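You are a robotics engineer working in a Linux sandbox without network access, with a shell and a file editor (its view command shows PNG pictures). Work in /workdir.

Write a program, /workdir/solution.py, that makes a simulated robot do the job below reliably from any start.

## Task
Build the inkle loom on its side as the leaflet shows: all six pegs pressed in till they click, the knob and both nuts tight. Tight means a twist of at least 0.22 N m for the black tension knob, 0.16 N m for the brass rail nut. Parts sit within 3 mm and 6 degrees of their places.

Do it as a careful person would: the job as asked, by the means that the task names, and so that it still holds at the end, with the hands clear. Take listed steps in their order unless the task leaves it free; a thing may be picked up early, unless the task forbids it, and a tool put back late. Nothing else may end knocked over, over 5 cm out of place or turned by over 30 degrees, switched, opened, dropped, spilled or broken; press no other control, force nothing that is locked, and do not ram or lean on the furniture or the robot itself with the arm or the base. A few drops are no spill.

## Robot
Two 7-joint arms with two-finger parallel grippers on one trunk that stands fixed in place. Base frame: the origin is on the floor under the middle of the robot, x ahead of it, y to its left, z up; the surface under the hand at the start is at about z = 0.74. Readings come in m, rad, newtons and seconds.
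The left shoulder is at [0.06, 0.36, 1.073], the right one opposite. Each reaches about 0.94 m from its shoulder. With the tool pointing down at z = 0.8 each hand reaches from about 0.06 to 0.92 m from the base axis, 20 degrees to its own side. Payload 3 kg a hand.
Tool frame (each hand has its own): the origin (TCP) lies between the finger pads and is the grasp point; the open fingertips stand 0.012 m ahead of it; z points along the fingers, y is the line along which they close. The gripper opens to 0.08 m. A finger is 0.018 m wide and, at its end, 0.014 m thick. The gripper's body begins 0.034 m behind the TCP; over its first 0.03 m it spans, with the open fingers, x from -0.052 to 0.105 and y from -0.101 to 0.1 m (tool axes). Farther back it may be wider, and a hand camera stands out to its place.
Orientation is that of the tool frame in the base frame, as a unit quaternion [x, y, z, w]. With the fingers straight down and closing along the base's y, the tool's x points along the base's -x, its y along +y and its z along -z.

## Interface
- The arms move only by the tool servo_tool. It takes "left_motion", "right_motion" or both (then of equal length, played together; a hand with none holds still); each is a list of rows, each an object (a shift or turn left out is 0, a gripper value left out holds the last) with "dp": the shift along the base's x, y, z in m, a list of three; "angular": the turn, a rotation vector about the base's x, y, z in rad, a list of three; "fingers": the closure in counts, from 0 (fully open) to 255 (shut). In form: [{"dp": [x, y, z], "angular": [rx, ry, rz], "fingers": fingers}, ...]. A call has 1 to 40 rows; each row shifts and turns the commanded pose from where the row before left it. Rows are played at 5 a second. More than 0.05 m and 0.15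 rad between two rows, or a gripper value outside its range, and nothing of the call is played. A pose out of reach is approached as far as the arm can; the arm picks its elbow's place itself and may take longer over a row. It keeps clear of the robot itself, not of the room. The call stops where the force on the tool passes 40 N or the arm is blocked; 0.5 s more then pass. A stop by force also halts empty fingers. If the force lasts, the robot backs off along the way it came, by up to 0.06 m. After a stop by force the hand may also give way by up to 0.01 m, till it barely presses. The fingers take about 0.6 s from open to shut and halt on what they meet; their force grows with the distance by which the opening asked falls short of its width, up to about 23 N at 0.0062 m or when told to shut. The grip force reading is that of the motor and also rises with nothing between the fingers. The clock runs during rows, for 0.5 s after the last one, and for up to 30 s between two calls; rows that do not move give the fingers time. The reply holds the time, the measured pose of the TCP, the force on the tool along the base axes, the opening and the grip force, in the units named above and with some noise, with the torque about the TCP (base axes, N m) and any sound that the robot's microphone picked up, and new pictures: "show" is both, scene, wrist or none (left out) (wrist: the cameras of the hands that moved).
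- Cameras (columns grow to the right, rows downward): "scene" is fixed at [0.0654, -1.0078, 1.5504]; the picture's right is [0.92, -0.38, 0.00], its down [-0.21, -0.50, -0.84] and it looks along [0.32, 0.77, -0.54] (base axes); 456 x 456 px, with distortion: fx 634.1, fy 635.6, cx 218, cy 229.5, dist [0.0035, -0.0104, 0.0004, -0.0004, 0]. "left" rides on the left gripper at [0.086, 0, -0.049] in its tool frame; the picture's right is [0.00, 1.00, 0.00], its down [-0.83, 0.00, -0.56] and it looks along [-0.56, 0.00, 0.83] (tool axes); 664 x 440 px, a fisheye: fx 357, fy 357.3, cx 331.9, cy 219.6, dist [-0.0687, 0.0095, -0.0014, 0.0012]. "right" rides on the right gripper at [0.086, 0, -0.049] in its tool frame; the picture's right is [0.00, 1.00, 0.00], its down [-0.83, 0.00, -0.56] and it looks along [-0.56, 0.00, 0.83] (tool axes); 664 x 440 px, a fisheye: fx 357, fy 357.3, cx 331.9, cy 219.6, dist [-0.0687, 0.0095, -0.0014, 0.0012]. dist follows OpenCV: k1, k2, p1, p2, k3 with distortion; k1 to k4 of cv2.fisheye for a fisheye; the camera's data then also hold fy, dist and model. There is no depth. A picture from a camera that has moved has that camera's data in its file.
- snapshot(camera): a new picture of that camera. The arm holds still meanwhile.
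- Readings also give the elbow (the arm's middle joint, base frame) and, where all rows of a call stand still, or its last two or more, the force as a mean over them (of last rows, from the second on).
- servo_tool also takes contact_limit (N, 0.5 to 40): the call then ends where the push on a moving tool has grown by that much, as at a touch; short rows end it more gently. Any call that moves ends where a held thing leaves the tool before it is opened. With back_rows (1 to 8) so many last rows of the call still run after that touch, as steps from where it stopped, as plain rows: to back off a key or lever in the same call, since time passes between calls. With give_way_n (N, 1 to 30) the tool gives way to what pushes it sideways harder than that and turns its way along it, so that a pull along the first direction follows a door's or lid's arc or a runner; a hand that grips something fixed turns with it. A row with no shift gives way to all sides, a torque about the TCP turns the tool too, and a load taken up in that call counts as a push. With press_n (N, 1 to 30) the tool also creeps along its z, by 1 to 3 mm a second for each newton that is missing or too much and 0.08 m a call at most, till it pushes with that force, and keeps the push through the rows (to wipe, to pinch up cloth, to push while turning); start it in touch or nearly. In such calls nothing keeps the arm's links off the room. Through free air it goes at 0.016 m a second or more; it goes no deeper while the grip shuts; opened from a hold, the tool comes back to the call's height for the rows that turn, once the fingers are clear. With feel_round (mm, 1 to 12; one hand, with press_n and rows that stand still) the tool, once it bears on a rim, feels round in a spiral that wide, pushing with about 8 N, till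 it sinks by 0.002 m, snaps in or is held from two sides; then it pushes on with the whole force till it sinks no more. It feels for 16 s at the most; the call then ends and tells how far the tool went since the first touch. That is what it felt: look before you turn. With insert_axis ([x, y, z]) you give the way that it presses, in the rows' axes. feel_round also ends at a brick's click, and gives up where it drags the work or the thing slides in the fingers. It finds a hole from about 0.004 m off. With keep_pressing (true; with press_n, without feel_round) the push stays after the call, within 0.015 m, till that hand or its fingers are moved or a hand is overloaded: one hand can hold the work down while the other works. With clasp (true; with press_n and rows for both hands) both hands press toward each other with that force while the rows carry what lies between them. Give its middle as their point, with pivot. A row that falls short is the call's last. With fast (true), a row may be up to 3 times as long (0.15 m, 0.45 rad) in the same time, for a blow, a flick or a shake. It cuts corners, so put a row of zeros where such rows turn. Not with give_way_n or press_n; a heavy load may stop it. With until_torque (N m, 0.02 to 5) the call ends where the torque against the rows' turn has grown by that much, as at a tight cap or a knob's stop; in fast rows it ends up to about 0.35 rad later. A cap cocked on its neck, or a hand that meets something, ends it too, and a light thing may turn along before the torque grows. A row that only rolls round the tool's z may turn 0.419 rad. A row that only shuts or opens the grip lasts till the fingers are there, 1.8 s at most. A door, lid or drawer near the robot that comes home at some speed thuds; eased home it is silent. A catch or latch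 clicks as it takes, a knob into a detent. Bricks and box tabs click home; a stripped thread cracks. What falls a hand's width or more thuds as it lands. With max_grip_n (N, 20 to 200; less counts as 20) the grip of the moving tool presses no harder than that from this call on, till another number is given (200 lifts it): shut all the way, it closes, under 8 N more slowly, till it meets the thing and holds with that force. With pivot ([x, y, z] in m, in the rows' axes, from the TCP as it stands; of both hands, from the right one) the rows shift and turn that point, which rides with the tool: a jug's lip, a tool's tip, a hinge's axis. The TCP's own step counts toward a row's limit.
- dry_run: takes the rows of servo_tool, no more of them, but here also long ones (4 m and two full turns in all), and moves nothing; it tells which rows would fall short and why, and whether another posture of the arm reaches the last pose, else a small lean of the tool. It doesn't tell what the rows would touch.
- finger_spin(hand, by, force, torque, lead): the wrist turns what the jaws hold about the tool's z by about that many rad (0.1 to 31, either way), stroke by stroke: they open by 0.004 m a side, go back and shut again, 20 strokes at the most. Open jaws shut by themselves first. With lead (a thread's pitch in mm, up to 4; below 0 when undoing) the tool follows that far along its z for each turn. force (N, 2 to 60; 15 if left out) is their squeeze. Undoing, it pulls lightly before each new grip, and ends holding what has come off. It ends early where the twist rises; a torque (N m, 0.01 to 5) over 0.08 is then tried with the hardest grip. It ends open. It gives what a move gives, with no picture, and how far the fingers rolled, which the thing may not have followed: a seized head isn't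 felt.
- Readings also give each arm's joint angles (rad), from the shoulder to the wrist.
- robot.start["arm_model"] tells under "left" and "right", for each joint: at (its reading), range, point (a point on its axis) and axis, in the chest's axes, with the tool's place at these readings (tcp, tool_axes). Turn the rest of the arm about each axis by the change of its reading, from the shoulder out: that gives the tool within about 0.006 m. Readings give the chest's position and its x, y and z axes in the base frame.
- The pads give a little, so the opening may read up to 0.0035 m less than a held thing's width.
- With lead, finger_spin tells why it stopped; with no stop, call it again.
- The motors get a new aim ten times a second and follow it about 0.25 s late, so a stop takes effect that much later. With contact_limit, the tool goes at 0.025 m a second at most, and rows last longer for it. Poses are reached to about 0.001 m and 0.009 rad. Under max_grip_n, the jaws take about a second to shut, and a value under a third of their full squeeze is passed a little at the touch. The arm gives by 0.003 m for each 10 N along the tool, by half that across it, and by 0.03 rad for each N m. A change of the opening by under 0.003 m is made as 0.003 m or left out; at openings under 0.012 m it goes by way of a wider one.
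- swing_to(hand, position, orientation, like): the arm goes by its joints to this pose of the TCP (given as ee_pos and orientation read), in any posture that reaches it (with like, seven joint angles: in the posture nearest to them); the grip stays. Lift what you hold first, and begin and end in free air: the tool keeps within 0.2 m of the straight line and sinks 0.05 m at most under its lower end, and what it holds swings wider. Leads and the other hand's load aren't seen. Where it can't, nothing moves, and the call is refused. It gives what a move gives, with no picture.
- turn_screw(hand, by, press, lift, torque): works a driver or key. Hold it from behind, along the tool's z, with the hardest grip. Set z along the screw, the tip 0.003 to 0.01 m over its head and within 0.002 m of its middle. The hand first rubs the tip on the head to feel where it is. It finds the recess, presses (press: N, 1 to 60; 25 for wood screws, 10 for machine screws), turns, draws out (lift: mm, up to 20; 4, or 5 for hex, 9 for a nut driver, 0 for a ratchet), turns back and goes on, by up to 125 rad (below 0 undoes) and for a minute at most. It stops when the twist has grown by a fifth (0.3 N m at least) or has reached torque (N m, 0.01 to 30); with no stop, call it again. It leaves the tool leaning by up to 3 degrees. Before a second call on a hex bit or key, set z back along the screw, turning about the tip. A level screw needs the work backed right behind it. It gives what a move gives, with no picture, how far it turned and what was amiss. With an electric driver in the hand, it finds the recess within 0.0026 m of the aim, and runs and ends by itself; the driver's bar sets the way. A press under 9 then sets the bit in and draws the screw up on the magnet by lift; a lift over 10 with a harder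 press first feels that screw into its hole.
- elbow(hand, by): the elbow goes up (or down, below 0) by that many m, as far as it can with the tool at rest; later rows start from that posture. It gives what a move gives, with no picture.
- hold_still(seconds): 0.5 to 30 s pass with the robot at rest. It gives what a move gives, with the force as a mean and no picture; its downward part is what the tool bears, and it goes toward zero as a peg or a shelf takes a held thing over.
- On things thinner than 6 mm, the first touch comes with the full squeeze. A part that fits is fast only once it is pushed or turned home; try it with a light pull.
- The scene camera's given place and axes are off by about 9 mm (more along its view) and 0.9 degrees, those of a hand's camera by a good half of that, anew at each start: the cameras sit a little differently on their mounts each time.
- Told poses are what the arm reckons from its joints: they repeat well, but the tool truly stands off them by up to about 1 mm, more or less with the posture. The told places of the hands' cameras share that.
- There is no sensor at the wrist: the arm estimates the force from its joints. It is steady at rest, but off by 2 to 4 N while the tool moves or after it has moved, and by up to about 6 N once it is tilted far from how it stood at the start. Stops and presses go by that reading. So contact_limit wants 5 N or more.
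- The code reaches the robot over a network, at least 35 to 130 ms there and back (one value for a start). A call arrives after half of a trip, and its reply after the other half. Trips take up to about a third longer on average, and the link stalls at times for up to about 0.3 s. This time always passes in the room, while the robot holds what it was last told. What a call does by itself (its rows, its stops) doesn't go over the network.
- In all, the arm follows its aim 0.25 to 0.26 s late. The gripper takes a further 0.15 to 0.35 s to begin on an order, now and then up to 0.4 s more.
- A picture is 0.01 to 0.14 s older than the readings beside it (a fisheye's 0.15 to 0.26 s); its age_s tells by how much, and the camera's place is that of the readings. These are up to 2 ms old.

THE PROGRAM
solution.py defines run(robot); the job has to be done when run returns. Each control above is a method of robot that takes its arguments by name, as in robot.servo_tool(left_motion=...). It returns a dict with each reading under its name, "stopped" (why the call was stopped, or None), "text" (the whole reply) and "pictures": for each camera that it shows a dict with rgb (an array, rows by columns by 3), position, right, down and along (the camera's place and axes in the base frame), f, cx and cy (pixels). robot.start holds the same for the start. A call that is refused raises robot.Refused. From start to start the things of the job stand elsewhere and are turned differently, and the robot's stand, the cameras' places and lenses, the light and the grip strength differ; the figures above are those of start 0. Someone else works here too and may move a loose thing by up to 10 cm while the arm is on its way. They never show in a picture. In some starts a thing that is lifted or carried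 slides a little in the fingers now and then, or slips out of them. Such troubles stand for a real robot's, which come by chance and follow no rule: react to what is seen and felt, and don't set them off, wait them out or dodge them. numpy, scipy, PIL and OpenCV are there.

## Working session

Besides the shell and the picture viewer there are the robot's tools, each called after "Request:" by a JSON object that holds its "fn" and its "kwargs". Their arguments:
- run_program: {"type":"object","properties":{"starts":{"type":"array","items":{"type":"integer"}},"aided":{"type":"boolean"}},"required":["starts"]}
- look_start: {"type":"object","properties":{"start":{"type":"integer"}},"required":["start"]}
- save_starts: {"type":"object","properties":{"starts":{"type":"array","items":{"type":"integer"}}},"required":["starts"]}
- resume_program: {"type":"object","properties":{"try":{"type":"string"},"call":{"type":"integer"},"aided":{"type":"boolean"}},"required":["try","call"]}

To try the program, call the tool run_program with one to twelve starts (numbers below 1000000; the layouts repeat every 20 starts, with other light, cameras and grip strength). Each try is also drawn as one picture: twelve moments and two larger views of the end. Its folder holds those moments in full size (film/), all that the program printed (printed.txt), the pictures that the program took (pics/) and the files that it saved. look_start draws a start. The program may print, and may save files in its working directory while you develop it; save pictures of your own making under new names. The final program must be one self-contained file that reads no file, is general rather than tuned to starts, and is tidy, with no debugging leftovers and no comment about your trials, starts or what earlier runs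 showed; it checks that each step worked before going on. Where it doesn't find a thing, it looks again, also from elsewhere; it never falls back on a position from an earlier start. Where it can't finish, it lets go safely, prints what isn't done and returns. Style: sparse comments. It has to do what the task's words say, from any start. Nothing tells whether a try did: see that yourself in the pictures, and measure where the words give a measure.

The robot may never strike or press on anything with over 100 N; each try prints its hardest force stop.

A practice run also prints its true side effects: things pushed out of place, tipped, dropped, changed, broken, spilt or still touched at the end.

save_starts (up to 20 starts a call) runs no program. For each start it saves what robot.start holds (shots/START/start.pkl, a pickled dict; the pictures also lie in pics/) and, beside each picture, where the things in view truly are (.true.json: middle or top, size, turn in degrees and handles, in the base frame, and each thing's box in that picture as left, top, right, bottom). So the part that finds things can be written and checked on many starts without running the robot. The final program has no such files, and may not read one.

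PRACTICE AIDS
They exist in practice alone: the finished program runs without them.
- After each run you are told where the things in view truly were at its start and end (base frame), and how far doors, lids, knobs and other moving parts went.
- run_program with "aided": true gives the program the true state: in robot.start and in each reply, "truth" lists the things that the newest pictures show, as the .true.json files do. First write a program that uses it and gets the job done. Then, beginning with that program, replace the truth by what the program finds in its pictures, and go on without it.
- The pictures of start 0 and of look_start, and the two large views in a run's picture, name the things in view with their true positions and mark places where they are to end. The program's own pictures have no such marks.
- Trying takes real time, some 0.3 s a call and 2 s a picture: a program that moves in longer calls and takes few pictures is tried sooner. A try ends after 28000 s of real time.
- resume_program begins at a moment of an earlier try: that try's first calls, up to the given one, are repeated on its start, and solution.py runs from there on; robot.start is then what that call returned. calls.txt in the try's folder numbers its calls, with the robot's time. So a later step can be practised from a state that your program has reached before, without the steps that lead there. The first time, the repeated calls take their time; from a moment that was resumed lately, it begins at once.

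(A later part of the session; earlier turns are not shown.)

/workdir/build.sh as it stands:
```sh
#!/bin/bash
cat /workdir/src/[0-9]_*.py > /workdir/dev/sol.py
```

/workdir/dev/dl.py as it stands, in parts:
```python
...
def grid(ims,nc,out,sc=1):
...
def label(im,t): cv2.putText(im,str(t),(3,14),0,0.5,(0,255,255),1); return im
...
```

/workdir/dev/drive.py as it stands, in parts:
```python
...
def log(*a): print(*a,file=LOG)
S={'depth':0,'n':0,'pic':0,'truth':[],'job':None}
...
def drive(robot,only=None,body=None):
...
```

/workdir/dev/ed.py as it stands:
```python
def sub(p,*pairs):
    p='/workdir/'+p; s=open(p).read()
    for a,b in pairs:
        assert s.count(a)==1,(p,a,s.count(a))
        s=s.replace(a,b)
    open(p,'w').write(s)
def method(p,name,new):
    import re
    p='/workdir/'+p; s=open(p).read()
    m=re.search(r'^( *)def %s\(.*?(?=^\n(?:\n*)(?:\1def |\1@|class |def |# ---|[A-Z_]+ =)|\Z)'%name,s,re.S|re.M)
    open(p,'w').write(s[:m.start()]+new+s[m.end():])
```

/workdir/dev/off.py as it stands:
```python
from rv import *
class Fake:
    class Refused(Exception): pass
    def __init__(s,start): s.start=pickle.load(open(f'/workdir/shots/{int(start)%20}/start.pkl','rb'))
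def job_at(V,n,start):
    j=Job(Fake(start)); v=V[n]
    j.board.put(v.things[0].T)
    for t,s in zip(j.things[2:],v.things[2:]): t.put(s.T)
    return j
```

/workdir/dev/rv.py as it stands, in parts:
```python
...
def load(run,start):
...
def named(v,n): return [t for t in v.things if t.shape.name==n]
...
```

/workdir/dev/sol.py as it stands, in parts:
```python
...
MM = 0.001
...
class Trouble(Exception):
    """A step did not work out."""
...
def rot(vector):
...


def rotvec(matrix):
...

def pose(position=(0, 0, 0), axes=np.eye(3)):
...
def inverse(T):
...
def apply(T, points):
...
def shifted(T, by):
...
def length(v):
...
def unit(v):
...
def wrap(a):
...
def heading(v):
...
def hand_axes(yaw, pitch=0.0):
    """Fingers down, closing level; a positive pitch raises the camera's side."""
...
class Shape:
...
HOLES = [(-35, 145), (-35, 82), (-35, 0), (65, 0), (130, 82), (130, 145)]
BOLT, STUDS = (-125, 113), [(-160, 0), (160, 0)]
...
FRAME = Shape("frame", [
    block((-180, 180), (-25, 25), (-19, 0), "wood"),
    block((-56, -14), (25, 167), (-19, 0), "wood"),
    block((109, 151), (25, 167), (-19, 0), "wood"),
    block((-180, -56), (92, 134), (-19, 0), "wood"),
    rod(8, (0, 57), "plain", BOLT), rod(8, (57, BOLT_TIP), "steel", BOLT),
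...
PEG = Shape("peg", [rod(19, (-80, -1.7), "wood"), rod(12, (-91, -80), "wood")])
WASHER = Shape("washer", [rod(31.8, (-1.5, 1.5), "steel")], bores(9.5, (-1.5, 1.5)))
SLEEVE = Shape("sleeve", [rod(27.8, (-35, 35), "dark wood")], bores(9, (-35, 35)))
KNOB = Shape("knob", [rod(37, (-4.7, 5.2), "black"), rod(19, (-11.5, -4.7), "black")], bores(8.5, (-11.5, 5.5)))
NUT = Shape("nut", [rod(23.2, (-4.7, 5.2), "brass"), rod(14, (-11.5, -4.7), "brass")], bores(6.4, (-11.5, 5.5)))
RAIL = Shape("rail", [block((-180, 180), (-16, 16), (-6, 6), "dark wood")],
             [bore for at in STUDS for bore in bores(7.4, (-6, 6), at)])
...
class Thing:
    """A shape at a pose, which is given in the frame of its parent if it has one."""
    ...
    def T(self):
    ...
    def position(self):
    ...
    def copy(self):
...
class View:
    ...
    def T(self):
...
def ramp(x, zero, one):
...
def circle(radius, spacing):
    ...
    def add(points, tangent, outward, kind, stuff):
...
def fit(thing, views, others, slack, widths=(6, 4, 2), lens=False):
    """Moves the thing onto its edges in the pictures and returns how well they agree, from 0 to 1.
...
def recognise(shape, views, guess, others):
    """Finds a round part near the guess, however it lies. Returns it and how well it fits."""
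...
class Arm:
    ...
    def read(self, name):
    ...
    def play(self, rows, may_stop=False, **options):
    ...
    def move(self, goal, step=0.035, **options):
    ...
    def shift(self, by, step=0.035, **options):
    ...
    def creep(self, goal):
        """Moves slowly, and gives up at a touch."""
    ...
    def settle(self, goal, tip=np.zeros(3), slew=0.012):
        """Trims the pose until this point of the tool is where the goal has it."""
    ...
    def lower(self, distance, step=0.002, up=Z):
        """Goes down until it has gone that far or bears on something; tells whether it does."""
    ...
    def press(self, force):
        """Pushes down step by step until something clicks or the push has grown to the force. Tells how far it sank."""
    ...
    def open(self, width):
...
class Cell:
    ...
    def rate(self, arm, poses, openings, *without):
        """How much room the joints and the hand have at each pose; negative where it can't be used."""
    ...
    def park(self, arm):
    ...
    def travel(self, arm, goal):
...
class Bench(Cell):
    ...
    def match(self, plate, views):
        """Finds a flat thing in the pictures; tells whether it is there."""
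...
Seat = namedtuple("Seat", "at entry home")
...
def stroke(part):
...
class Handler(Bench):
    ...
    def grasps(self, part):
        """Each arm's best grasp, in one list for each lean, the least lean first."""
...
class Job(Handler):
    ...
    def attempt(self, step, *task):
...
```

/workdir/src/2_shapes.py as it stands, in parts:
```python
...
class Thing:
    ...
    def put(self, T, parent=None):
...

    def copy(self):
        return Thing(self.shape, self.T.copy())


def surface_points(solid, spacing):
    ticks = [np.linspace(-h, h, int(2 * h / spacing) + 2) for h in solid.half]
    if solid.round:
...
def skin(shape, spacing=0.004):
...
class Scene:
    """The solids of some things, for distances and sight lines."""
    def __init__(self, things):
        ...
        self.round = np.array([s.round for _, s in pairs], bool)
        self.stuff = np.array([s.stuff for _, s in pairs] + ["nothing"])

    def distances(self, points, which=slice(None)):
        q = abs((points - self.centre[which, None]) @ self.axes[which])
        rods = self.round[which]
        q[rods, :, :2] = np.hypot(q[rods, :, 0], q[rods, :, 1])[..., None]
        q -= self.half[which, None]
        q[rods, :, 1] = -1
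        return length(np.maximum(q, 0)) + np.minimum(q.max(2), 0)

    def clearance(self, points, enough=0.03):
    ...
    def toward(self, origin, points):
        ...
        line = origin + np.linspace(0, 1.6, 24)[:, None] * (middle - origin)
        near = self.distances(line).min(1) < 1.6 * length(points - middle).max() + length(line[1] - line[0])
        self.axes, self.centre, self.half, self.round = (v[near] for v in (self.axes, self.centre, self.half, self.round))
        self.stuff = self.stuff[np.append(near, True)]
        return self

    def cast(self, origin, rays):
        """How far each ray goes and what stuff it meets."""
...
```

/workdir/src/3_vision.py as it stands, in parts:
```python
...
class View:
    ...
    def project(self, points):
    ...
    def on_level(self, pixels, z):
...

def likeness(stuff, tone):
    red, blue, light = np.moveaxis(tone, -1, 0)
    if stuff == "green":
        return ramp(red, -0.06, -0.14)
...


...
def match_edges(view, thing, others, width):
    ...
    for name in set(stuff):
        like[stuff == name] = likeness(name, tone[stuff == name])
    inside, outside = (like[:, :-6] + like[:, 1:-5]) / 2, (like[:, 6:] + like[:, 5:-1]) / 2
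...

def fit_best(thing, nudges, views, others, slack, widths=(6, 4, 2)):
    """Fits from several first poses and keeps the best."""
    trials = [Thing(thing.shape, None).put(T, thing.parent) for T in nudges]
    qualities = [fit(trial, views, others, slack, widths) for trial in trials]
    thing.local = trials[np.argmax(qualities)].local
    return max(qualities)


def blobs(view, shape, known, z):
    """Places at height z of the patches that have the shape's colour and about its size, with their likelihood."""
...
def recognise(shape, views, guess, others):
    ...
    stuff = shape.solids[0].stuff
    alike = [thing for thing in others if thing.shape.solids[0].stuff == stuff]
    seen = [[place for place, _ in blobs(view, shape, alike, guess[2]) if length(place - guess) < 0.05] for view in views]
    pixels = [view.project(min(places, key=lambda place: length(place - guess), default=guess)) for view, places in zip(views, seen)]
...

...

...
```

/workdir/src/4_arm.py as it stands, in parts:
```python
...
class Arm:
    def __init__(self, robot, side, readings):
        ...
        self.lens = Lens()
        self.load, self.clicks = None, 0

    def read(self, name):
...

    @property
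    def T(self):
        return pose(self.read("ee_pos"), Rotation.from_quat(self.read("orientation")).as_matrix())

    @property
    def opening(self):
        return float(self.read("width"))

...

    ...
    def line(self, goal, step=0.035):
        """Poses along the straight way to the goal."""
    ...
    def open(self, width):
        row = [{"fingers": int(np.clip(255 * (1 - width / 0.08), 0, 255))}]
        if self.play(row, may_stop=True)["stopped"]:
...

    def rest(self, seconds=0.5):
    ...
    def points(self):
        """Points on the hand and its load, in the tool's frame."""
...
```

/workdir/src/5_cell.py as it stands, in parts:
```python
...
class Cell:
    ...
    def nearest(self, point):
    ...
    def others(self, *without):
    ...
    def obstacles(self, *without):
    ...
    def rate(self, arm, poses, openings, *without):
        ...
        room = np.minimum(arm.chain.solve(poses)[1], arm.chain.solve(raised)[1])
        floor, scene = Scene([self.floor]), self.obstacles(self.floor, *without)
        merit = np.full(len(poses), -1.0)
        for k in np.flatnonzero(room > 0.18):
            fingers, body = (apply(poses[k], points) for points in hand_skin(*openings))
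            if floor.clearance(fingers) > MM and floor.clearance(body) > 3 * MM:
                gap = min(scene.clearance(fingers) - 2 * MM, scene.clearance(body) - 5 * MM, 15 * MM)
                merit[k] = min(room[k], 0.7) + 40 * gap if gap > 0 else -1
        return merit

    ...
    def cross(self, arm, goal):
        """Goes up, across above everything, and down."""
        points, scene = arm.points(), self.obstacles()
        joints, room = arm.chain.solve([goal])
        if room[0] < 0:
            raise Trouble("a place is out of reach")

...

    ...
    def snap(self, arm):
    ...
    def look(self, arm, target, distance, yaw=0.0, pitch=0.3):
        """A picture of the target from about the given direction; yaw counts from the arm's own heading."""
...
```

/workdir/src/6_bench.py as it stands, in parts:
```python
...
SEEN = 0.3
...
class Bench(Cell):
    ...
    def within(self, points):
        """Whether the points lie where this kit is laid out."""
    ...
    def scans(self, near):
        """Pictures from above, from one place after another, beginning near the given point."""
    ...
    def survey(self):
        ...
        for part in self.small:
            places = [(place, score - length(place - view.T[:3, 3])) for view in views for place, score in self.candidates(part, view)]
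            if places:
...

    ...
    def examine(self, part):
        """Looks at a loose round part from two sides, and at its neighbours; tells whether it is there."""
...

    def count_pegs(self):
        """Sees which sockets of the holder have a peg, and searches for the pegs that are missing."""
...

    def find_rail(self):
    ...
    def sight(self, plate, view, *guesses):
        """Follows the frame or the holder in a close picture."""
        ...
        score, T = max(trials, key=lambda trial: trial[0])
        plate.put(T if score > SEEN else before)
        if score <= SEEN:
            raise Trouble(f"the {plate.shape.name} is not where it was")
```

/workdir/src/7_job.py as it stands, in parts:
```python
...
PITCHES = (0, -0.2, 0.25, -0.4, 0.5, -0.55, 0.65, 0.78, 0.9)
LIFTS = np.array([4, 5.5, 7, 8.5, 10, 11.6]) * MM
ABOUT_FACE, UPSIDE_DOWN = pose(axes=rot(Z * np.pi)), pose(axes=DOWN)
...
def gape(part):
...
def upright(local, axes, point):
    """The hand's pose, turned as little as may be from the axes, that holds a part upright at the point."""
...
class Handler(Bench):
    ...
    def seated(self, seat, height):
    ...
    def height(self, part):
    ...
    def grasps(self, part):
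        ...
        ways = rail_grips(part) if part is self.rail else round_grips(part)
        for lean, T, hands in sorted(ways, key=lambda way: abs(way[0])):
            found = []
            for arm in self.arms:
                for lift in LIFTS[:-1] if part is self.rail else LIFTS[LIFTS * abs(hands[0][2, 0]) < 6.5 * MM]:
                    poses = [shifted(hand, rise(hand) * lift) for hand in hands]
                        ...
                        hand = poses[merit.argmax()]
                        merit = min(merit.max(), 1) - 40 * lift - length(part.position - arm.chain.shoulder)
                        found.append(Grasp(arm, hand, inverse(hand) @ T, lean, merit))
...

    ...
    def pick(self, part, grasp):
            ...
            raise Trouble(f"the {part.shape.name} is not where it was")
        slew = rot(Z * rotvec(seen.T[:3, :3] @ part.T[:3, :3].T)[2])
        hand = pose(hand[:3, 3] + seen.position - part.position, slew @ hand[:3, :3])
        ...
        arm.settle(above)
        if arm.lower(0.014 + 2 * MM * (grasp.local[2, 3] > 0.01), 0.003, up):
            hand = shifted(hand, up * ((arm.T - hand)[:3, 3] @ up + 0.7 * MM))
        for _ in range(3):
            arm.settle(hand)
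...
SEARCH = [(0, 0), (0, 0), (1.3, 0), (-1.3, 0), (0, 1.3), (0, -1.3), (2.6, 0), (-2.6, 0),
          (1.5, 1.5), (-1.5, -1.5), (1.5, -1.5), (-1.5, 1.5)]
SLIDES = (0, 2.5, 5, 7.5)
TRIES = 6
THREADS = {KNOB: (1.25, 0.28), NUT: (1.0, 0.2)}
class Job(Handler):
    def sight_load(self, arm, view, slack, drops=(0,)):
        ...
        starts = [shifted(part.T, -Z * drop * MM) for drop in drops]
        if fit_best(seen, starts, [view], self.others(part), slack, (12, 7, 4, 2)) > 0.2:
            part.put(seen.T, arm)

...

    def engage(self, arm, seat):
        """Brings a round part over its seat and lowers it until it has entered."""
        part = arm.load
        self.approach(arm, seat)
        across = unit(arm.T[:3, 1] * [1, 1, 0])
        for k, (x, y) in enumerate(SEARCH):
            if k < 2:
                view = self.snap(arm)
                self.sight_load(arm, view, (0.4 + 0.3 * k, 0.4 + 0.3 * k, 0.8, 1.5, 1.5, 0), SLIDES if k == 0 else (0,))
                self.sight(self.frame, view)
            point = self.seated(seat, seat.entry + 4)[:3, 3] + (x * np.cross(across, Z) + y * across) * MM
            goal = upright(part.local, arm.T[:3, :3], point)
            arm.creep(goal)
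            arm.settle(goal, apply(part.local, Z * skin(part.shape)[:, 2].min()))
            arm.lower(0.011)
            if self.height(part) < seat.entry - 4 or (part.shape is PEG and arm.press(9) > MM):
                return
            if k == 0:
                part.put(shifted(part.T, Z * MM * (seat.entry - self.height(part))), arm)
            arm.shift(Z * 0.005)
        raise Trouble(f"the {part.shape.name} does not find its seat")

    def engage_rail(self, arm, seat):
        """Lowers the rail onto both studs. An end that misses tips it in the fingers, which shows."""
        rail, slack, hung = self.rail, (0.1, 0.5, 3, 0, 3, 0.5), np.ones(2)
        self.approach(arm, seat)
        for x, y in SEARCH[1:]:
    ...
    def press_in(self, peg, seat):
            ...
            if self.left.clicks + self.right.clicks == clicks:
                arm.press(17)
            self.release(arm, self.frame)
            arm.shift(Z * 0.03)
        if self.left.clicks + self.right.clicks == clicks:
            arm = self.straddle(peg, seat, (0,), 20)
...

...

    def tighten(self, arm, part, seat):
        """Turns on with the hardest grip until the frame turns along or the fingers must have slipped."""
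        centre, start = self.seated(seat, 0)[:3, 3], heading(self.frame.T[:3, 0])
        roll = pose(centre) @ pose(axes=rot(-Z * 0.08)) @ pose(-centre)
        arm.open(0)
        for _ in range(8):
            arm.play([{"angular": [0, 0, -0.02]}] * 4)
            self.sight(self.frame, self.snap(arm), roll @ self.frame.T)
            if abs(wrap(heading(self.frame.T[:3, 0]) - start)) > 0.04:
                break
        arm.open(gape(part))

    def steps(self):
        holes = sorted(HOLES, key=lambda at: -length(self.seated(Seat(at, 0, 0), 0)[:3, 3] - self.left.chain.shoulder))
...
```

View /workdir/dev/a.png

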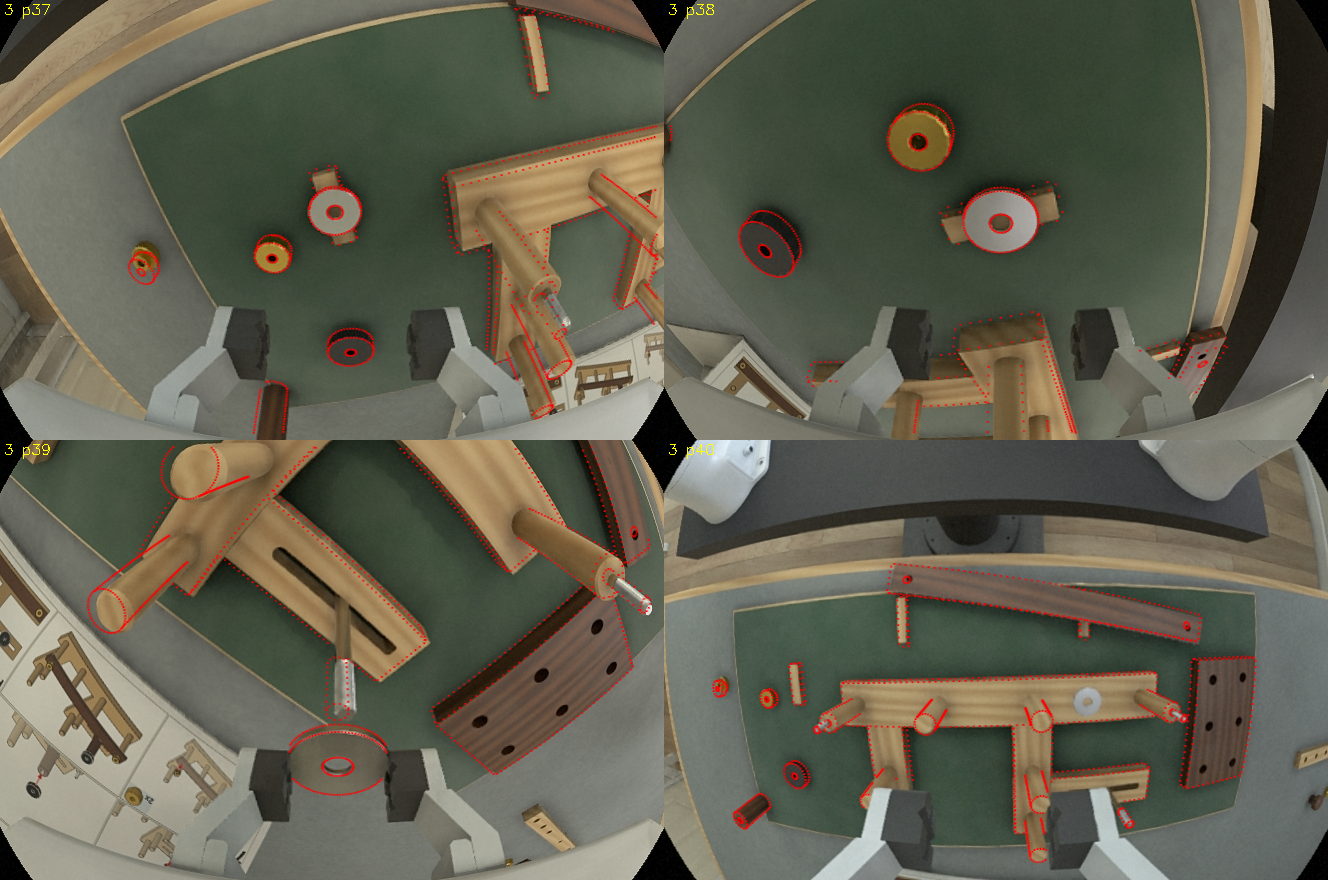

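```bash
cd /workdir/dev; cat > t9.py <<'E'
from rv import *
import re,sys
SEATS=[(PEG,at,80) for at in HOLES]+[(WASHER,BOLT,1.5),(SLEEVE,BOLT,38),(KNOB,BOLT,84.5),(RAIL,(0,0),86)]+[(NUT,at,103.5) for at in STUDS]
def cases(run,s):
    V=load(run,s); L=open(f'/workdir/runs/{run:03d}_start{s}/log.txt').read().split('\n'); step=''; seen=set()
    for i,l in enumerate(L):
        if re.match(r'(press_in|slip_on|screw_on)',l): step=l.split()[1]
        if l.startswith('recover'): step=''
        m=re.search(r'fit frame.* p(\d+)$',l)
        if m and step and int(m[1]) not in seen and int(m[1]) in V:
            seen.add(int(m[1])); yield step,int(m[1]),V[int(m[1])]
def assembly(v):
    f=named(v,'frame')[0]; sol_,bo,used=list(FRAME.solids),list(FRAME.bores),[f]
    for t in v.things:
        for sh,at,h in SEATS:
            off=np.array([*at,h])*MM
            if t.shape is sh and t not in v.held and length(apply(inverse(f.T),t.position)-off)<0.0004*(1 if RUN>21 else 6):
                sol_+=[s._replace(centre=s.centre+off) for s in sh.solids]; used.append(t)
    return Shape('frame',sol_,bo),used
like0=sol.likeness
def like1(stuff,tone):
    if stuff=='wood': return ramp(tone[...,0],0.07,0.16)
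    return like0(stuff,tone)
R={}
rng=np.random.default_rng(0)
for RUN,s in [(23,0),(23,10),(23,12),(23,15),(23,18),(21,2),(21,6),(21,16),(21,14)]:
    for step,n,v in cases(RUN,s):
        tr=[t for t in v.truth if t['name']=='loom frame']
        if not tr or tr[0]['centre'][2]<0.8: continue
        if step in('peg',) and n%2: continue
        f=named(v,'frame')[0]; A,used=assembly(v)
        T0=f.T@pose(rng.normal(0,0.001,3)*[1,1,0],rot(Z*rng.normal(0,0.007)))
        for var in range(4):
            sol.likeness=like1 if var&1 else like0
            t=Thing(A if var&2 else FRAME,T0.copy()); oth=[o for o in v.things if (o not in used if var&2 else o is not f)]
            q=fit(t,[v],oth,(4,4,0.5,0,0,2),(12,7,4,2))
            e=length((apply(t.T,[0,0.071,0.0425])-tr[0]['centre'])[:2])*1000
            R.setdefault((step,var),[]).append((q,e,s,n))
for k in sorted(R):
    a=np.array(R[k]); print(k,len(a),'q min %.2f p10 %.2f med %.2f'%(a[:,0].min(),np.percentile(a[:,0],10),np.median(a[:,0])),'err med %.1f p90 %.1f max %.1f'%(np.median(a[:,1]),np.percentile(a[:,1],90),a[:,1].max()),a[a[:,1].argmax(),2:])
E
time python3 t9.py
```

```text
('knob', 0) 102 q min 0.11 p10 0.42 med 0.52 err med 1.1 p90 2.0 max 13.9 [14. 66.]
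('knob', 1) 102 q min 0.17 p10 0.71 med 0.81 err med 1.1 p90 1.9 max 13.6 [14. 66.]
('knob', 2) 102 q min 0.15 p10 0.44 med 0.51 err med 1.0 p90 1.9 max 16.5 [14. 66.]
('knob', 3) 102 q min 0.20 p10 0.67 med 0.71 err med 1.0 p90 1.9 max 16.3 [14. 66.]
('nut', 0) 158 q min 0.27 p10 0.42 med 0.53 err med 1.2 p90 2.8 max 7.5 [ 18. 110.]
('nut', 1) 158 q min 0.63 p10 0.70 med 0.82 err med 1.0 p90 1.5 max 2.4 [ 12. 103.]
('nut', 2) 158 q min 0.39 p10 0.49 med 0.56 err med 1.0 p90 1.7 max 4.1 [ 18. 110.]
('nut', 3) 158 q min 0.59 p10 0.64 med 0.73 err med 1.0 p90 1.6 max 2.6 [ 12. 103.]
('peg', 0) 28 q min 0.53 p10 0.56 med 0.62 err med 1.4 p90 2.1 max 2.9 [12. 34.]
('peg', 1) 28 q min 0.74 p10 0.78 med 0.85 err med 1.4 p90 2.1 max 2.8 [12. 34.]
('peg', 2) 28 q min 0.52 p10 0.56 med 0.60 err med 1.4 p90 2.1 max 3.0 [12. 34.]
('peg', 3) 28 q min 0.73 p10 0.76 med 0.81 err med 1.4 p90 2.1 max 2.9 [12. 34.]
('rail', 0) 18 q min 0.39 p10 0.45 med 0.50 err med 0.9 p90 1.9 max 2.2 [12. 79.]
('rail', 1) 18 q min 0.78 p10 0.79 med 0.87 err med 0.9 p90 1.8 max 2.3 [12. 79.]
('rail', 2) 18 q min 0.40 p10 0.48 med 0.54 err med 0.8 p90 1.7 max 2.1 [12. 81.]
('rail', 3) 18 q min 0.71 p10 0.73 med 0.78 err med 0.8 p90 1.7 max 2.2 [12. 81.]
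('sleeve', 0) 18 q min 0.43 p10 0.45 med 0.57 err med 1.0 p90 1.5 max 2.2 [12. 53.]
('sleeve', 1) 18 q min 0.65 p10 0.76 med 0.79 err med 1.0 p90 1.5 max 2.2 [12. 53.]
('sleeve', 2) 18 q min 0.46 p10 0.48 med 0.57 err med 1.0 p90 1.5 max 2.2 [12. 53.]
('sleeve', 3) 18 q min 0.68 p10 0.71 med 0.74 err med 1.0 p90 1.5 max 2.2 [12. 53.]
('washer', 0) 19 q min 0.43 p10 0.46 med 0.55 err med 1.0 p90 1.6 max 1.7 [12. 40.]
('washer', 1) 19 q min 0.68 p10 0.70 med 0.79 err med 1.0 p90 1.6 max 1.8 [12. 40.]
('washer', 2) 19 q min 0.47 p10 0.48 med 0.56 err med 0.9 p90 1.5 max 1.8 [12. 40.]
('washer', 3) 19 q min 0.67 p10 0.69 med 0.76 err med 1.0 p90 1.5 max 1.8 [12. 40.]
real	1m41.421s
user	1m39.248s
sys	0m0.600s
```

```bash
cd /workdir/dev; python3 - <<'E'
from ed import *
sub('src/2_shapes.py',
('''        self.stuff = np.array([s.stuff for _, s in pairs] + ["nothing"])
''','''        self.stuff = np.array([s.stuff for _, s in pairs] + ["nothing"])

    def keep(self, which):
        self.axes, self.centre, self.half, self.round = (v[which] for v in (self.axes, self.centre, self.half, self.round))
        self.stuff = self.stuff[np.append(which, True)]
        return self

    def above(self, z):
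        return self.keep(self.centre[:, 2] + (abs(self.axes[:, 2]) * self.half).sum(1) > z)
'''),
('''        near = self.distances(line).min(1) < 1.6 * length(points - middle).max() + length(line[1] - line[0])
        self.axes, self.centre, self.half, self.round = (v[near] for v in (self.axes, self.centre, self.half, self.round))
        self.stuff = self.stuff[np.append(near, True)]
        return self
''','''        return self.keep(self.distances(line).min(1) < 1.6 * length(points - middle).max() + length(line[1] - line[0]))
'''),
('''    def copy(self):
        return Thing(self.shape, self.T.copy())
''','''    def copy(self):
        return Thing(self.shape, self.T.copy())

    def only(self, stuff):
        return Thing(Shape(stuff, [solid for solid in self.shape.solids if solid.stuff == stuff]), self.T)
'''))
sub('src/3_vision.py',
('''def likeness(stuff, tone):
    red, blue, light = np.moveaxis(tone, -1, 0)
''','''def likeness(stuff, tone, shaded=False):
    red, blue, light = np.moveaxis(tone, -1, 0)
    if stuff == "wood" and shaded:
        return ramp(red, 0.07, 0.16)
'''),
('''likeness(name, tone[stuff == name])''','''likeness(name, tone[stuff == name], shaded=thing.shape is FRAME)'''),
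('''def fit_best(thing, nudges, views, others, slack, widths=(6, 4, 2)):
    """Fits from several first poses and keeps the best."""
    trials = [Thing(thing.shape, None).put(T, thing.parent) for T in nudges]
    qualities = [fit(trial, views, others, slack, widths) for trial in trials]
    thing.local = trials[np.argmax(qualities)].local
    return max(qualities)
''','''def fit_best(thing, starts, views, others, slack, widths=(6, 4, 2), lead=0.0):
    """Fits from several poses and keeps the best; the first has a lead over the rest."""
    trials = [Thing(thing.shape, None).put(T, thing.parent) for T in starts]
    qualities = [fit(trial, views, others, slack, widths) for trial in trials]
    best = np.argmax([qualities[0] + lead, *qualities[1:]])
    thing.local = trials[best].local
    return qualities[best]
'''),
('''    alike = [thing for thing in others if thing.shape.solids[0].stuff == stuff]
''','''    alike = [thing.only(stuff) for thing in others]
'''))
sub('src/5_cell.py',
('''        floor, scene = Scene([self.floor]), self.obstacles(self.floor, *without)
''','''        scene, beside = self.obstacles(*without), self.obstacles(*without).above(poses[0][2, 3] - 3 * MM)
'''),
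('''            if floor.clearance(fingers) > MM and floor.clearance(body) > 3 * MM:
                gap = min(scene.clearance(fingers) - 2 * MM, scene.clearance(body) - 5 * MM, 15 * MM)
                merit[k] = min(room[k], 0.7) + 40 * gap if gap > 0 else -1
''','''            if scene.clearance(fingers) > 2 * MM and scene.clearance(body) > 4 * MM:
                merit[k] = min(room[k], 0.7) + 40 * min(beside.clearance(fingers) - 2 * MM, beside.clearance(body) - 4 * MM, 15 * MM)
'''),
('''        """Goes up, across above everything, and down."""
''','''        """Goes up, across above everything, and down."""
        if not arm.load and arm.gripping:
            arm.open(arm.opening + 0.013)
'''))
sub('src/4_arm.py',
('''    @property
    def push(self):''','''    @property
    def gripping(self):
        return self.shut and self.opening > 0.005

    @property
    def push(self):'''),
('''        self.load, self.clicks = None, 0
''','''        self.load, self.shut, self.clicks = None, False, 0
'''),
('''        row = [{"fingers": int(''','''        self.shut = width == 0
        row = [{"fingers": int('''))

method('src/6_bench.py','candidates','''    def level(self, points):
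        """The height of what lies flat under the points."""
        scene = Scene([self.floor, self.frame, self.holder])
        scene.keep(~scene.round)
        return np.array([1 - scene.cast(np.array([x, y, 1]), -Z[None])[0][0] for x, y, _ in points])

    def sunk(self, part):
        """How deep the part would lie in the surface under its middle."""
        return self.level([part.position])[0] - apply(part.T, skin(part.shape))[:, 2].min()

    def raise_out(self, part):
        return part.put(shifted(part.T, Z * self.sunk(part) * (0 < self.sunk(part) < 0.004)), part.parent)

    def candidates(self, part, view):
        """Where the picture has something that may be this part, and how likely it is."""
        known = [thing.only(part.shape.solids[0].stuff) for thing in self.others(part)]
        middle, found = 0.025 if part is self.sleeve else 0.008, []
        for place, score in blobs(view, part.shape, known, FRAME_Z + middle):
            on_plate = self.level([place])[0] > FRAME_Z - 0.005
            place = place if on_plate else view.on_level(view.project(place), BOARD_Z + middle)
            if self.within(place - 0.025 * X):
                found.append((place, score * (0.5 if on_plate else 1)))
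        return found
''')
E
sed -n '/def examine/,/def count_pegs/p' ../src/6_bench.py | head -5; grep -n "def sunk" ../src/6_bench.py
```

```text
    def examine(self, part):
        """Looks at a loose round part from two sides, and at its neighbours; tells whether it is there."""
        target, arm = part.position, self.nearest(part.position)
        views = [self.look(arm, target, 0.2, yaw, -0.2) for yaw in (-0.9, 0.9)]
        found = []
92:    def sunk(self, part):
125:    def sunk(self, part):
```

```bash
cd /workdir/dev; python3 - <<'E'
from ed import *
s=open('../src/6_bench.py').read()
a=s.index('    def examine(self, part):'); b=s.index('    def count_pegs(self):')
s=s[:a]+'''    def examine(self, part):
        """Looks at a loose round part from two sides, and at its neighbours; tells whether it is there."""
        target, arm = part.position, self.nearest(part.position)
        views = [self.look(arm, target, 0.2, yaw, -0.2) for yaw in (-0.9, 0.9)]
        found = []
        for thing in [part] + [thing for thing in self.small if thing.parent is None and thing is not part]:
            places = [(min(length(place - thing.position), 0.05) - 0.02 * score, place)
                      for view in views for place, score in self.candidates(thing, view) if length(place - target) < 0.14]
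            guesses = [place for _, place in sorted(places, key=lambda pair: pair[0])]
            for guess in [*guesses[:4], target] if thing is part else guesses[:1]:
                seen, score = recognise(thing.shape, views, guess, self.others(thing))
                if score > SEEN and self.sunk(seen) < 0.012:
                    found.append(self.raise_out(thing.put(seen.T)))
                    break
        return part in found

    def find(self, part):
        """Brings the pose of a loose part up to date, searching for it if need be."""
        if part is self.rail:
            return self.find_rail()
        before = part.position
        if self.within(before) and self.examine(part):
            if length(part.position - before) < 0.04 or self.examine(part):
                return
        for view in self.scans(before):
            places = sorted(self.candidates(part, view), key=lambda pair: -pair[1])[:10]
            seen = sorted((recognise(part.shape, [view], place, self.others(part)) for place, _ in places), key=lambda pair: -pair[1])
            if any(self.examine(part.put(thing.T)) for thing, score in seen[:2] if score > SEEN / 3):
                return
        part.put(pose())
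        raise Trouble(f"the {part.shape.name} is not in sight")

'''+s[b:]
open('../src/6_bench.py','w').write(s)
sub('src/5_cell.py',('poses[0][2, 3] - 3 * MM','poses[0][2, 3] - 6 * MM'))
sub('src/7_job.py',
('''np.array([4, 5.5, 7, 8.5, 10, 11.6])''','''np.array([4, 5.5, 7, 8.5, 10, 11.5, 13])'''),
('''                for lift in LIFTS[:-1] if part is self.rail else LIFTS[LIFTS * abs(hands[0][2, 0]) < 6.5 * MM]:''',
 '''                for lift in LIFTS[(LIFTS <= highest) & (LIFTS * abs(hands[0][2, 0]) < 6.5 * MM)]:'''),
('''        for lean, T, hands in sorted(ways''','''        highest = {WASHER: 13, RAIL: 10}.get(part.shape, 11.5) * MM
        for lean, T, hands in sorted(ways'''),
('''- 40 * lift -''','''- 80 * lift -'''),
('''        slew = rot(Z * rotvec(seen.T''','''        self.raise_out(seen)
        slew = rot(Z * rotvec(seen.T'''),
('''        if arm.lower(0.014 + 2 * MM * (grasp.local[2, 3] > 0.01), 0.003, up):
            hand = shifted(hand, up * ((arm.T - hand)[:3, 3] @ up + 0.7 * MM))
''','''        shallow = part is self.washer and grasp.local[2, 3] > 0.008
        if arm.lower(0.014 + 4 * MM * shallow, 0.003, up):
            hand = shifted(hand, up * ((arm.T - hand)[:3, 3] @ up + 0.5 * MM))
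'''),
('''slack, (12, 7, 4, 2)) > 0.2:''','''slack, (12, 7, 4, 2), lead=0.15) > 0.2:'''),
('''TRIES = 6''','''TRIES = 10'''),
)
method('src/7_job.py','engage','''    def engage(self, arm, seat):
        """Brings a round part over its seat and lowers it until it has entered."""
        part, clicks = arm.load, arm.clicks
        self.approach(arm, seat)
        across, hover = unit(arm.T[:3, 1] * [1, 1, 0]), 8 if part.shape is PEG else 4
        for k, (x, y) in enumerate(SEARCH):
            if k < 2:
                view, drops = self.snap(arm), SLIDES if k == 0 and part.shape is not PEG else (0,)
                self.sight_load(arm, view, (0.4 + 0.3 * k, 0.4 + 0.3 * k, 0.8, 1.5, 1.5, 0), drops)
                self.sight(self.frame, view)
            point = self.seated(seat, seat.entry + hover)[:3, 3] + (x * np.cross(across, Z) + y * across) * MM
            goal = upright(part.local, arm.T[:3, :3], point)
            arm.creep(goal)
            arm.settle(goal, apply(part.local, Z * skin(part.shape)[:, 2].min()))
            bears = arm.lower((hover + 7 + 3 * (part.shape is PEG)) * MM)
            if part.shape is PEG:
                # In its hole a peg yields to a light push; beside the hole it does not.
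                if arm.clicks > clicks or not bears or arm.press(9) > 1.2 * MM:
                    return
            elif self.height(part) < seat.entry - 4:
                return
            elif k == 0:
                part.put(shifted(part.T, Z * MM * (seat.entry - self.height(part))), arm)
            arm.shift(Z * MM * hover)
        raise Trouble(f"the {part.shape.name} does not find its seat")
''')
sub('src/7_job.py',
('''                arm.press(17)
            self.release''','''                arm.press(17)
            if self.left.clicks + self.right.clicks == clicks and self.height(peg) > seat.entry - 5:
                raise Trouble("the peg does not enter its hole")
            self.release'''))
method('src/7_job.py','tighten','''    def tighten(self, arm, part, seat):
        """Turns on with the hardest grip until the frame turns along or the fingers must have slipped."""
        centre, start = self.seated(seat, 0)[:3, 3], heading(self.frame.T[:3, 0])
        rolls = [pose(centre, rot(-Z * turn)) @ pose(-centre) for turn in (0.04, 0.08)]
        arm.open(0)
        with suppress(Trouble):
            for _ in range(8):
                arm.play([{"angular": [0, 0, -0.02]}] * 4)
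                self.sight(self.frame, self.snap(arm), *[roll @ self.frame.T for roll in rolls])
                if abs(wrap(heading(self.frame.T[:3, 0]) - start)) > 0.04:
                    break
        arm.open(gape(part))
''')
sub('src/6_bench.py',('''        plate.put(T if score > SEEN else before)
        if score <= SEEN:''','''        plate.put(T if score > 0.45 else before)
        if score <= 0.45:'''))
E
../build.sh; grep -h "fit holder" ../runs/02[13]*/log.txt | sed 's/.* q\([0-9.]*\) .*/\1/' | sort | head -5 | tr '\n' ' '
cat > t10.py <<'E'
from off import *
# search on a recorded overview
V=load(23,3); j=job_at(V,40,3); v=V[40]; part=j.washer; t=time.time()
for p in j.pegs: p.put(p.T,j.frame)
c=sorted(j.candidates(part,v),key=lambda p:-p[1]); print(len(c))
for place,s in c[:10]:
    th,q=recognise(part.shape,[v],place,j.others(part)); print(place*1000,round(s,2),round(q,2),th.position*1000)
print(time.time()-t)
E
python3 t10.py
```

```text
0.57 0.58 0.58 0.59 0.60 8
[336.605 585.852 758.   ] 0.51 0.01 [337.582 585.121 757.056]
[393.596 171.031 777.   ] 0.46 0.72 [394.04  171.591 770.907]
[ 644.58  -211.719  758.   ] 0.43 0.01 [ 644.708 -212.133  758.434]
[268.179 559.712 758.   ] 0.34 0.04 [263.87  559.166 758.046]
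[ 628.605 -228.914  758.   ] 0.24 0.01 [ 629.485 -230.067  759.771]
[313.809 513.087 758.   ] 0.23 0.01 [314.026 515.227 760.499]
[ 566.688 -521.219  758.   ] 0.15 0.07 [ 569.68  -519.404  757.032]
[410.808 499.009 758.   ] 0.11 0.01 [411.652 497.929 756.942]
0.3870220184326172
```

```bash
cd /workdir/dev; cat > t11.py <<'E'
from off import *
import sys
rng=np.random.default_rng(1)
name=sys.argv[1]; N=int(sys.argv[2])
res=[]
for run,s in ((23,0),(23,18),(21,6),(23,10)):
    V=load(run,s); j=job_at(V,25,s); t0=time.time()
    order=[('peg',PEG,at,80) for at in HOLES]+[('washer',WASHER,BOLT,1.5),('sleeve',SLEEVE,BOLT,38),('knob',KNOB,BOLT,84.5),('rail',RAIL,(0,0),86),('nut',NUT,STUDS[0],103.5)]
    parts=[*j.pegs,j.washer,j.sleeve,j.knob,j.rail,j.nuts[0]]
    k={'peg':4,'washer':6,'sleeve':7,'knob':8,'nut':10}[name]
    for p,(n,sh,at,h) in zip(parts[:k],order): p.put(j.seated(Seat(at,0,0),h),j.frame)
    part=parts[k]
    for i in range(N):
        while True:
            xy=np.array([rng.uniform(-0.22,0.22),rng.uniform(-0.07,0.21),0]); P=apply(j.frame.T,xy)
            R=rot(Z*rng.uniform(0,6.3))@rot(Y*{'peg':np.pi/2,'sleeve':np.pi/2,'washer':0}.get(name,rng.choice([0,np.pi])))
            part.put(pose(P-R@part.shape.solids[0].centre,R)); part.put(shifted(part.T,Z*(j.sunk(part))))
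            if j.obstacles(part).clearance(apply(part.T,skin(part.shape)))>-0.0003: break
        g=next((g for g in j.grasps(part) if g),None)
        res.append((*xy[:2]*1000,g is not None,abs(g[0].lean) if g else 9))
res=np.array(res); np.save(f'mc_{name}.npy',res); print(name,len(res),'reachable',res[:,2].mean(),time.time()-t0)
E
(python3 t11.py washer 25; python3 t11.py sleeve 25; python3 t11.py peg 25) & (python3 t11.py nut 25; python3 t11.py knob 25); wait
cat > t12.py <<'E'
from rv import *
ims=[]
for n in 'peg washer sleeve knob nut'.split():
    r=np.load(f'mc_{n}.npy'); im=np.full((300,460,3),255,np.uint8); P=lambda x,y:(int(x+230),int(220-y))
    for s in FRAME.solids:
        c,h=s.centre*1000,s.half*1000; cv2.rectangle(im,P(*(c-h)[:2]),P(*(c+h)[:2]),(150,150,150))
    for at in HOLES: cv2.circle(im,P(*at),9,(100,100,100))
    for x,y,ok,l in r: cv2.circle(im,P(x,y),4,(0,160,0) if ok else (0,0,255),-1)
    ims.append(label(im,n))
grid(ims,3,'a.png',1)
E
python3 t12.py
```

```text
washer 100 reachable 0.37 81.66317534446716
nut 100 reachable 0.32 117.19048309326172
Still running in the background as job /tmp/bash_jobs.1000/0ae72058c4f6 (pid 5734).
```

View /workdir/dev/a.png

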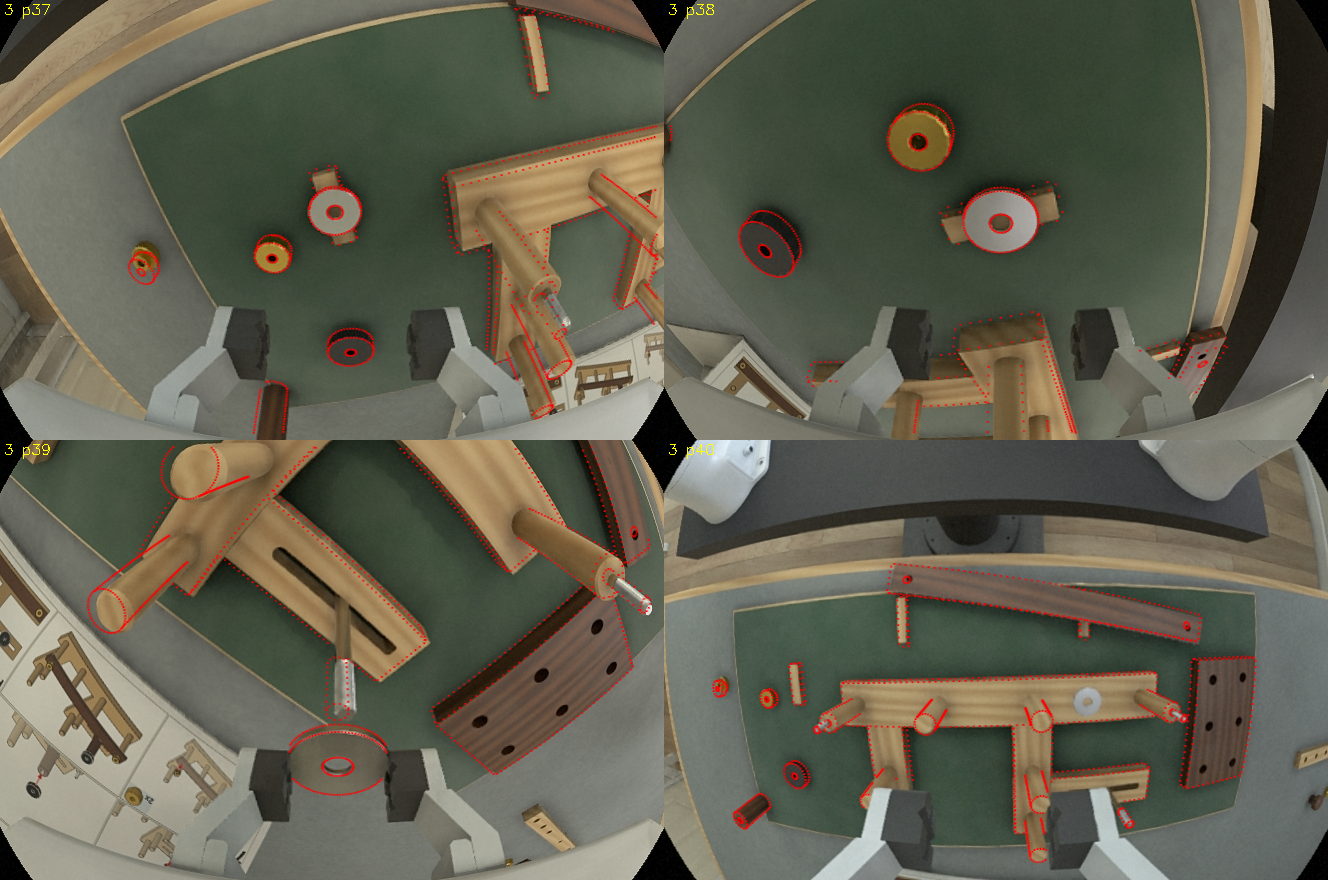

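```bash
cd /workdir/dev; ps aux | grep t11 | grep -v grep; cat /tmp/bash_jobs.1000/0ae72058c4f6/stdout; kill -- -$(cat /tmp/bash_jobs.1000/0ae72058c4f6/pid); ls mc_*; sed -i "s/for n in 'peg washer sleeve knob nut'.split()/for n in [f[3:-4] for f in glob.glob('mc_*.npy')]/" t12.py 2>/dev/null; cat > t12.py <<'E'
from rv import *
ims=[]
for n in [f[3:-4] for f in glob.glob('mc_*.npy')]:
    r=np.load(f'mc_{n}.npy'); im=np.full((300,460,3),255,np.uint8); P=lambda x,y:(int(x+230),int(220-y))
    for s in FRAME.solids:
        c,h=s.centre*1000,s.half*1000; cv2.rectangle(im,P(*(c-h)[:2]),P(*(c+h)[:2]),(150,150,150))
    for at in HOLES: cv2.circle(im,P(*at),9,(100,100,100))
    for x,y,ok,l in r: cv2.circle(im,P(x,y),4,(0,160,0) if ok else (0,0,255),-1)
    ims.append(label(im,n))
grid(ims,3,'a.png',1)
E
python3 t12.py
```

```text
washer 100 reachable 0.37 81.66317534446716
nut 100 reachable 0.32 117.19048309326172
mc_nut.npy
mc_washer.npy
```

View /workdir/dev/a.png

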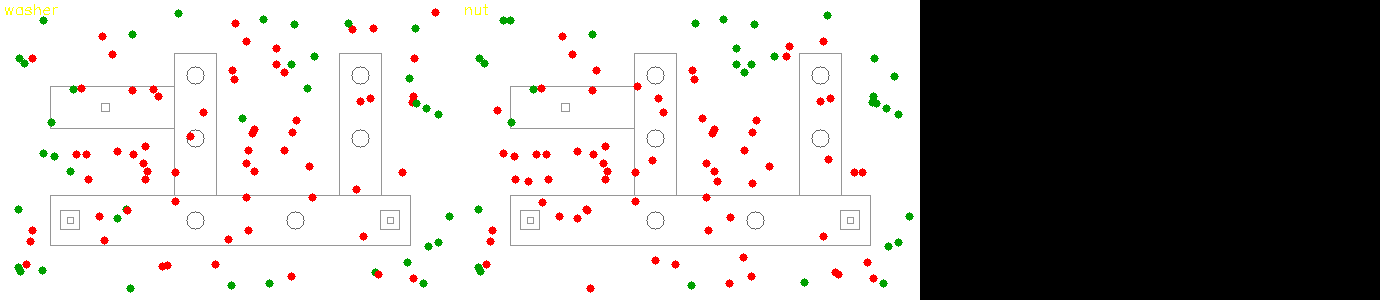

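```bash
cd /workdir; grep -n "^slip_on\|^screw_on" runs/023_start0/log.txt; cat > solution.py <<'E'
import sys; sys.path.insert(0,'/workdir/dev')
from drive import *
def body(job):
    job.count_pegs=lambda:None
    job.attempt(job.survey)
    for p,at in zip(job.pegs,HOLES): p.put(job.seated(Seat(at,0,0),80),job.frame)
    arm=job.right
    spot=apply(job.board.T,[0.06,-0.33,0]); spot=np.array([0.42,-0.33,0.75])
    for w in (0.07,0.045,0.03,0.015,0):
        arm.open(w); job.travel(arm,pose(spot+Z*0.025,hand_axes(0))) if w==0.07 else arm.move(pose(spot+Z*0.025,hand_axes(0)))
        arm.lower(0.03); arm.press(8); arm.rest(0.5); log('TOUCH',w,arm.opening,arm.T[2,3]*1000,arm.push); arm.shift(Z*0.02)
    S['loud']=1
    peg=job.pegs[1]; c=apply(job.frame.T,[0.002,0.052,0]); d=c-peg.position
    poses=[pose(peg.position-Z*0.016,hand_axes(heading(d)+s*np.pi/2)) for s in (1,-1)]
    m,arm=max(((job.rate(a,poses,stroke(peg),peg),a) for a in job.arms),key=lambda p:p[0].max()); log(m)
    goal=poses[m.argmax()]; arm.open(gape(peg)); job.travel(arm,shifted(goal,Z*0.04)); job.sight(job.frame,job.snap(arm)); goal[:2,3]=peg.position[:2]
    arm.creep(goal); arm.settle(goal); arm.open(0); arm.rest(1)
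    def tell():
        job.snap(arm); log('STATE',[(t['centre'],t['tilt'],t['yaw']) for t in S['truth'] if t['name']=='loom frame'],arm.read('torque'),arm.push)
    tell()
    for _ in range(3): arm.shift(Z*0.015,0.004); tell()
    arm.move(pose(arm.T[:3,3]+[0.02,0.05,0],rot(Z*0.9)@arm.T[:3,:3]),0.01); tell(); arm.rest(3); tell()
    arm.move(pose(arm.T[:3,3]+[-0.02,-0.13,0],rot(-Z*0.9)@arm.T[:3,:3]),0.01); tell(); 
    arm.shift([0.07,0.08,0],0.01); tell()
    arm.shift(-Z*0.045,0.003); tell(); arm.open(gape(peg)); arm.shift(Z*0.05); tell()
    job.park(arm)
def run(robot): drive(robot,body=body)
E
```

```text
170:slip_on washer (-125, 113) [#364 p34 t386]
191:slip_on sleeve (-125, 113) [#418 p40 t450]
213:screw_on knob (-125, 113) [#470 p46 t515]
273:slip_on rail (0, 0) [#582 p64 t794]
296:screw_on nut (-160, 0) [#637 p71 t855]
355:screw_on nut (160, 0) [#746 p89 t1175]
```

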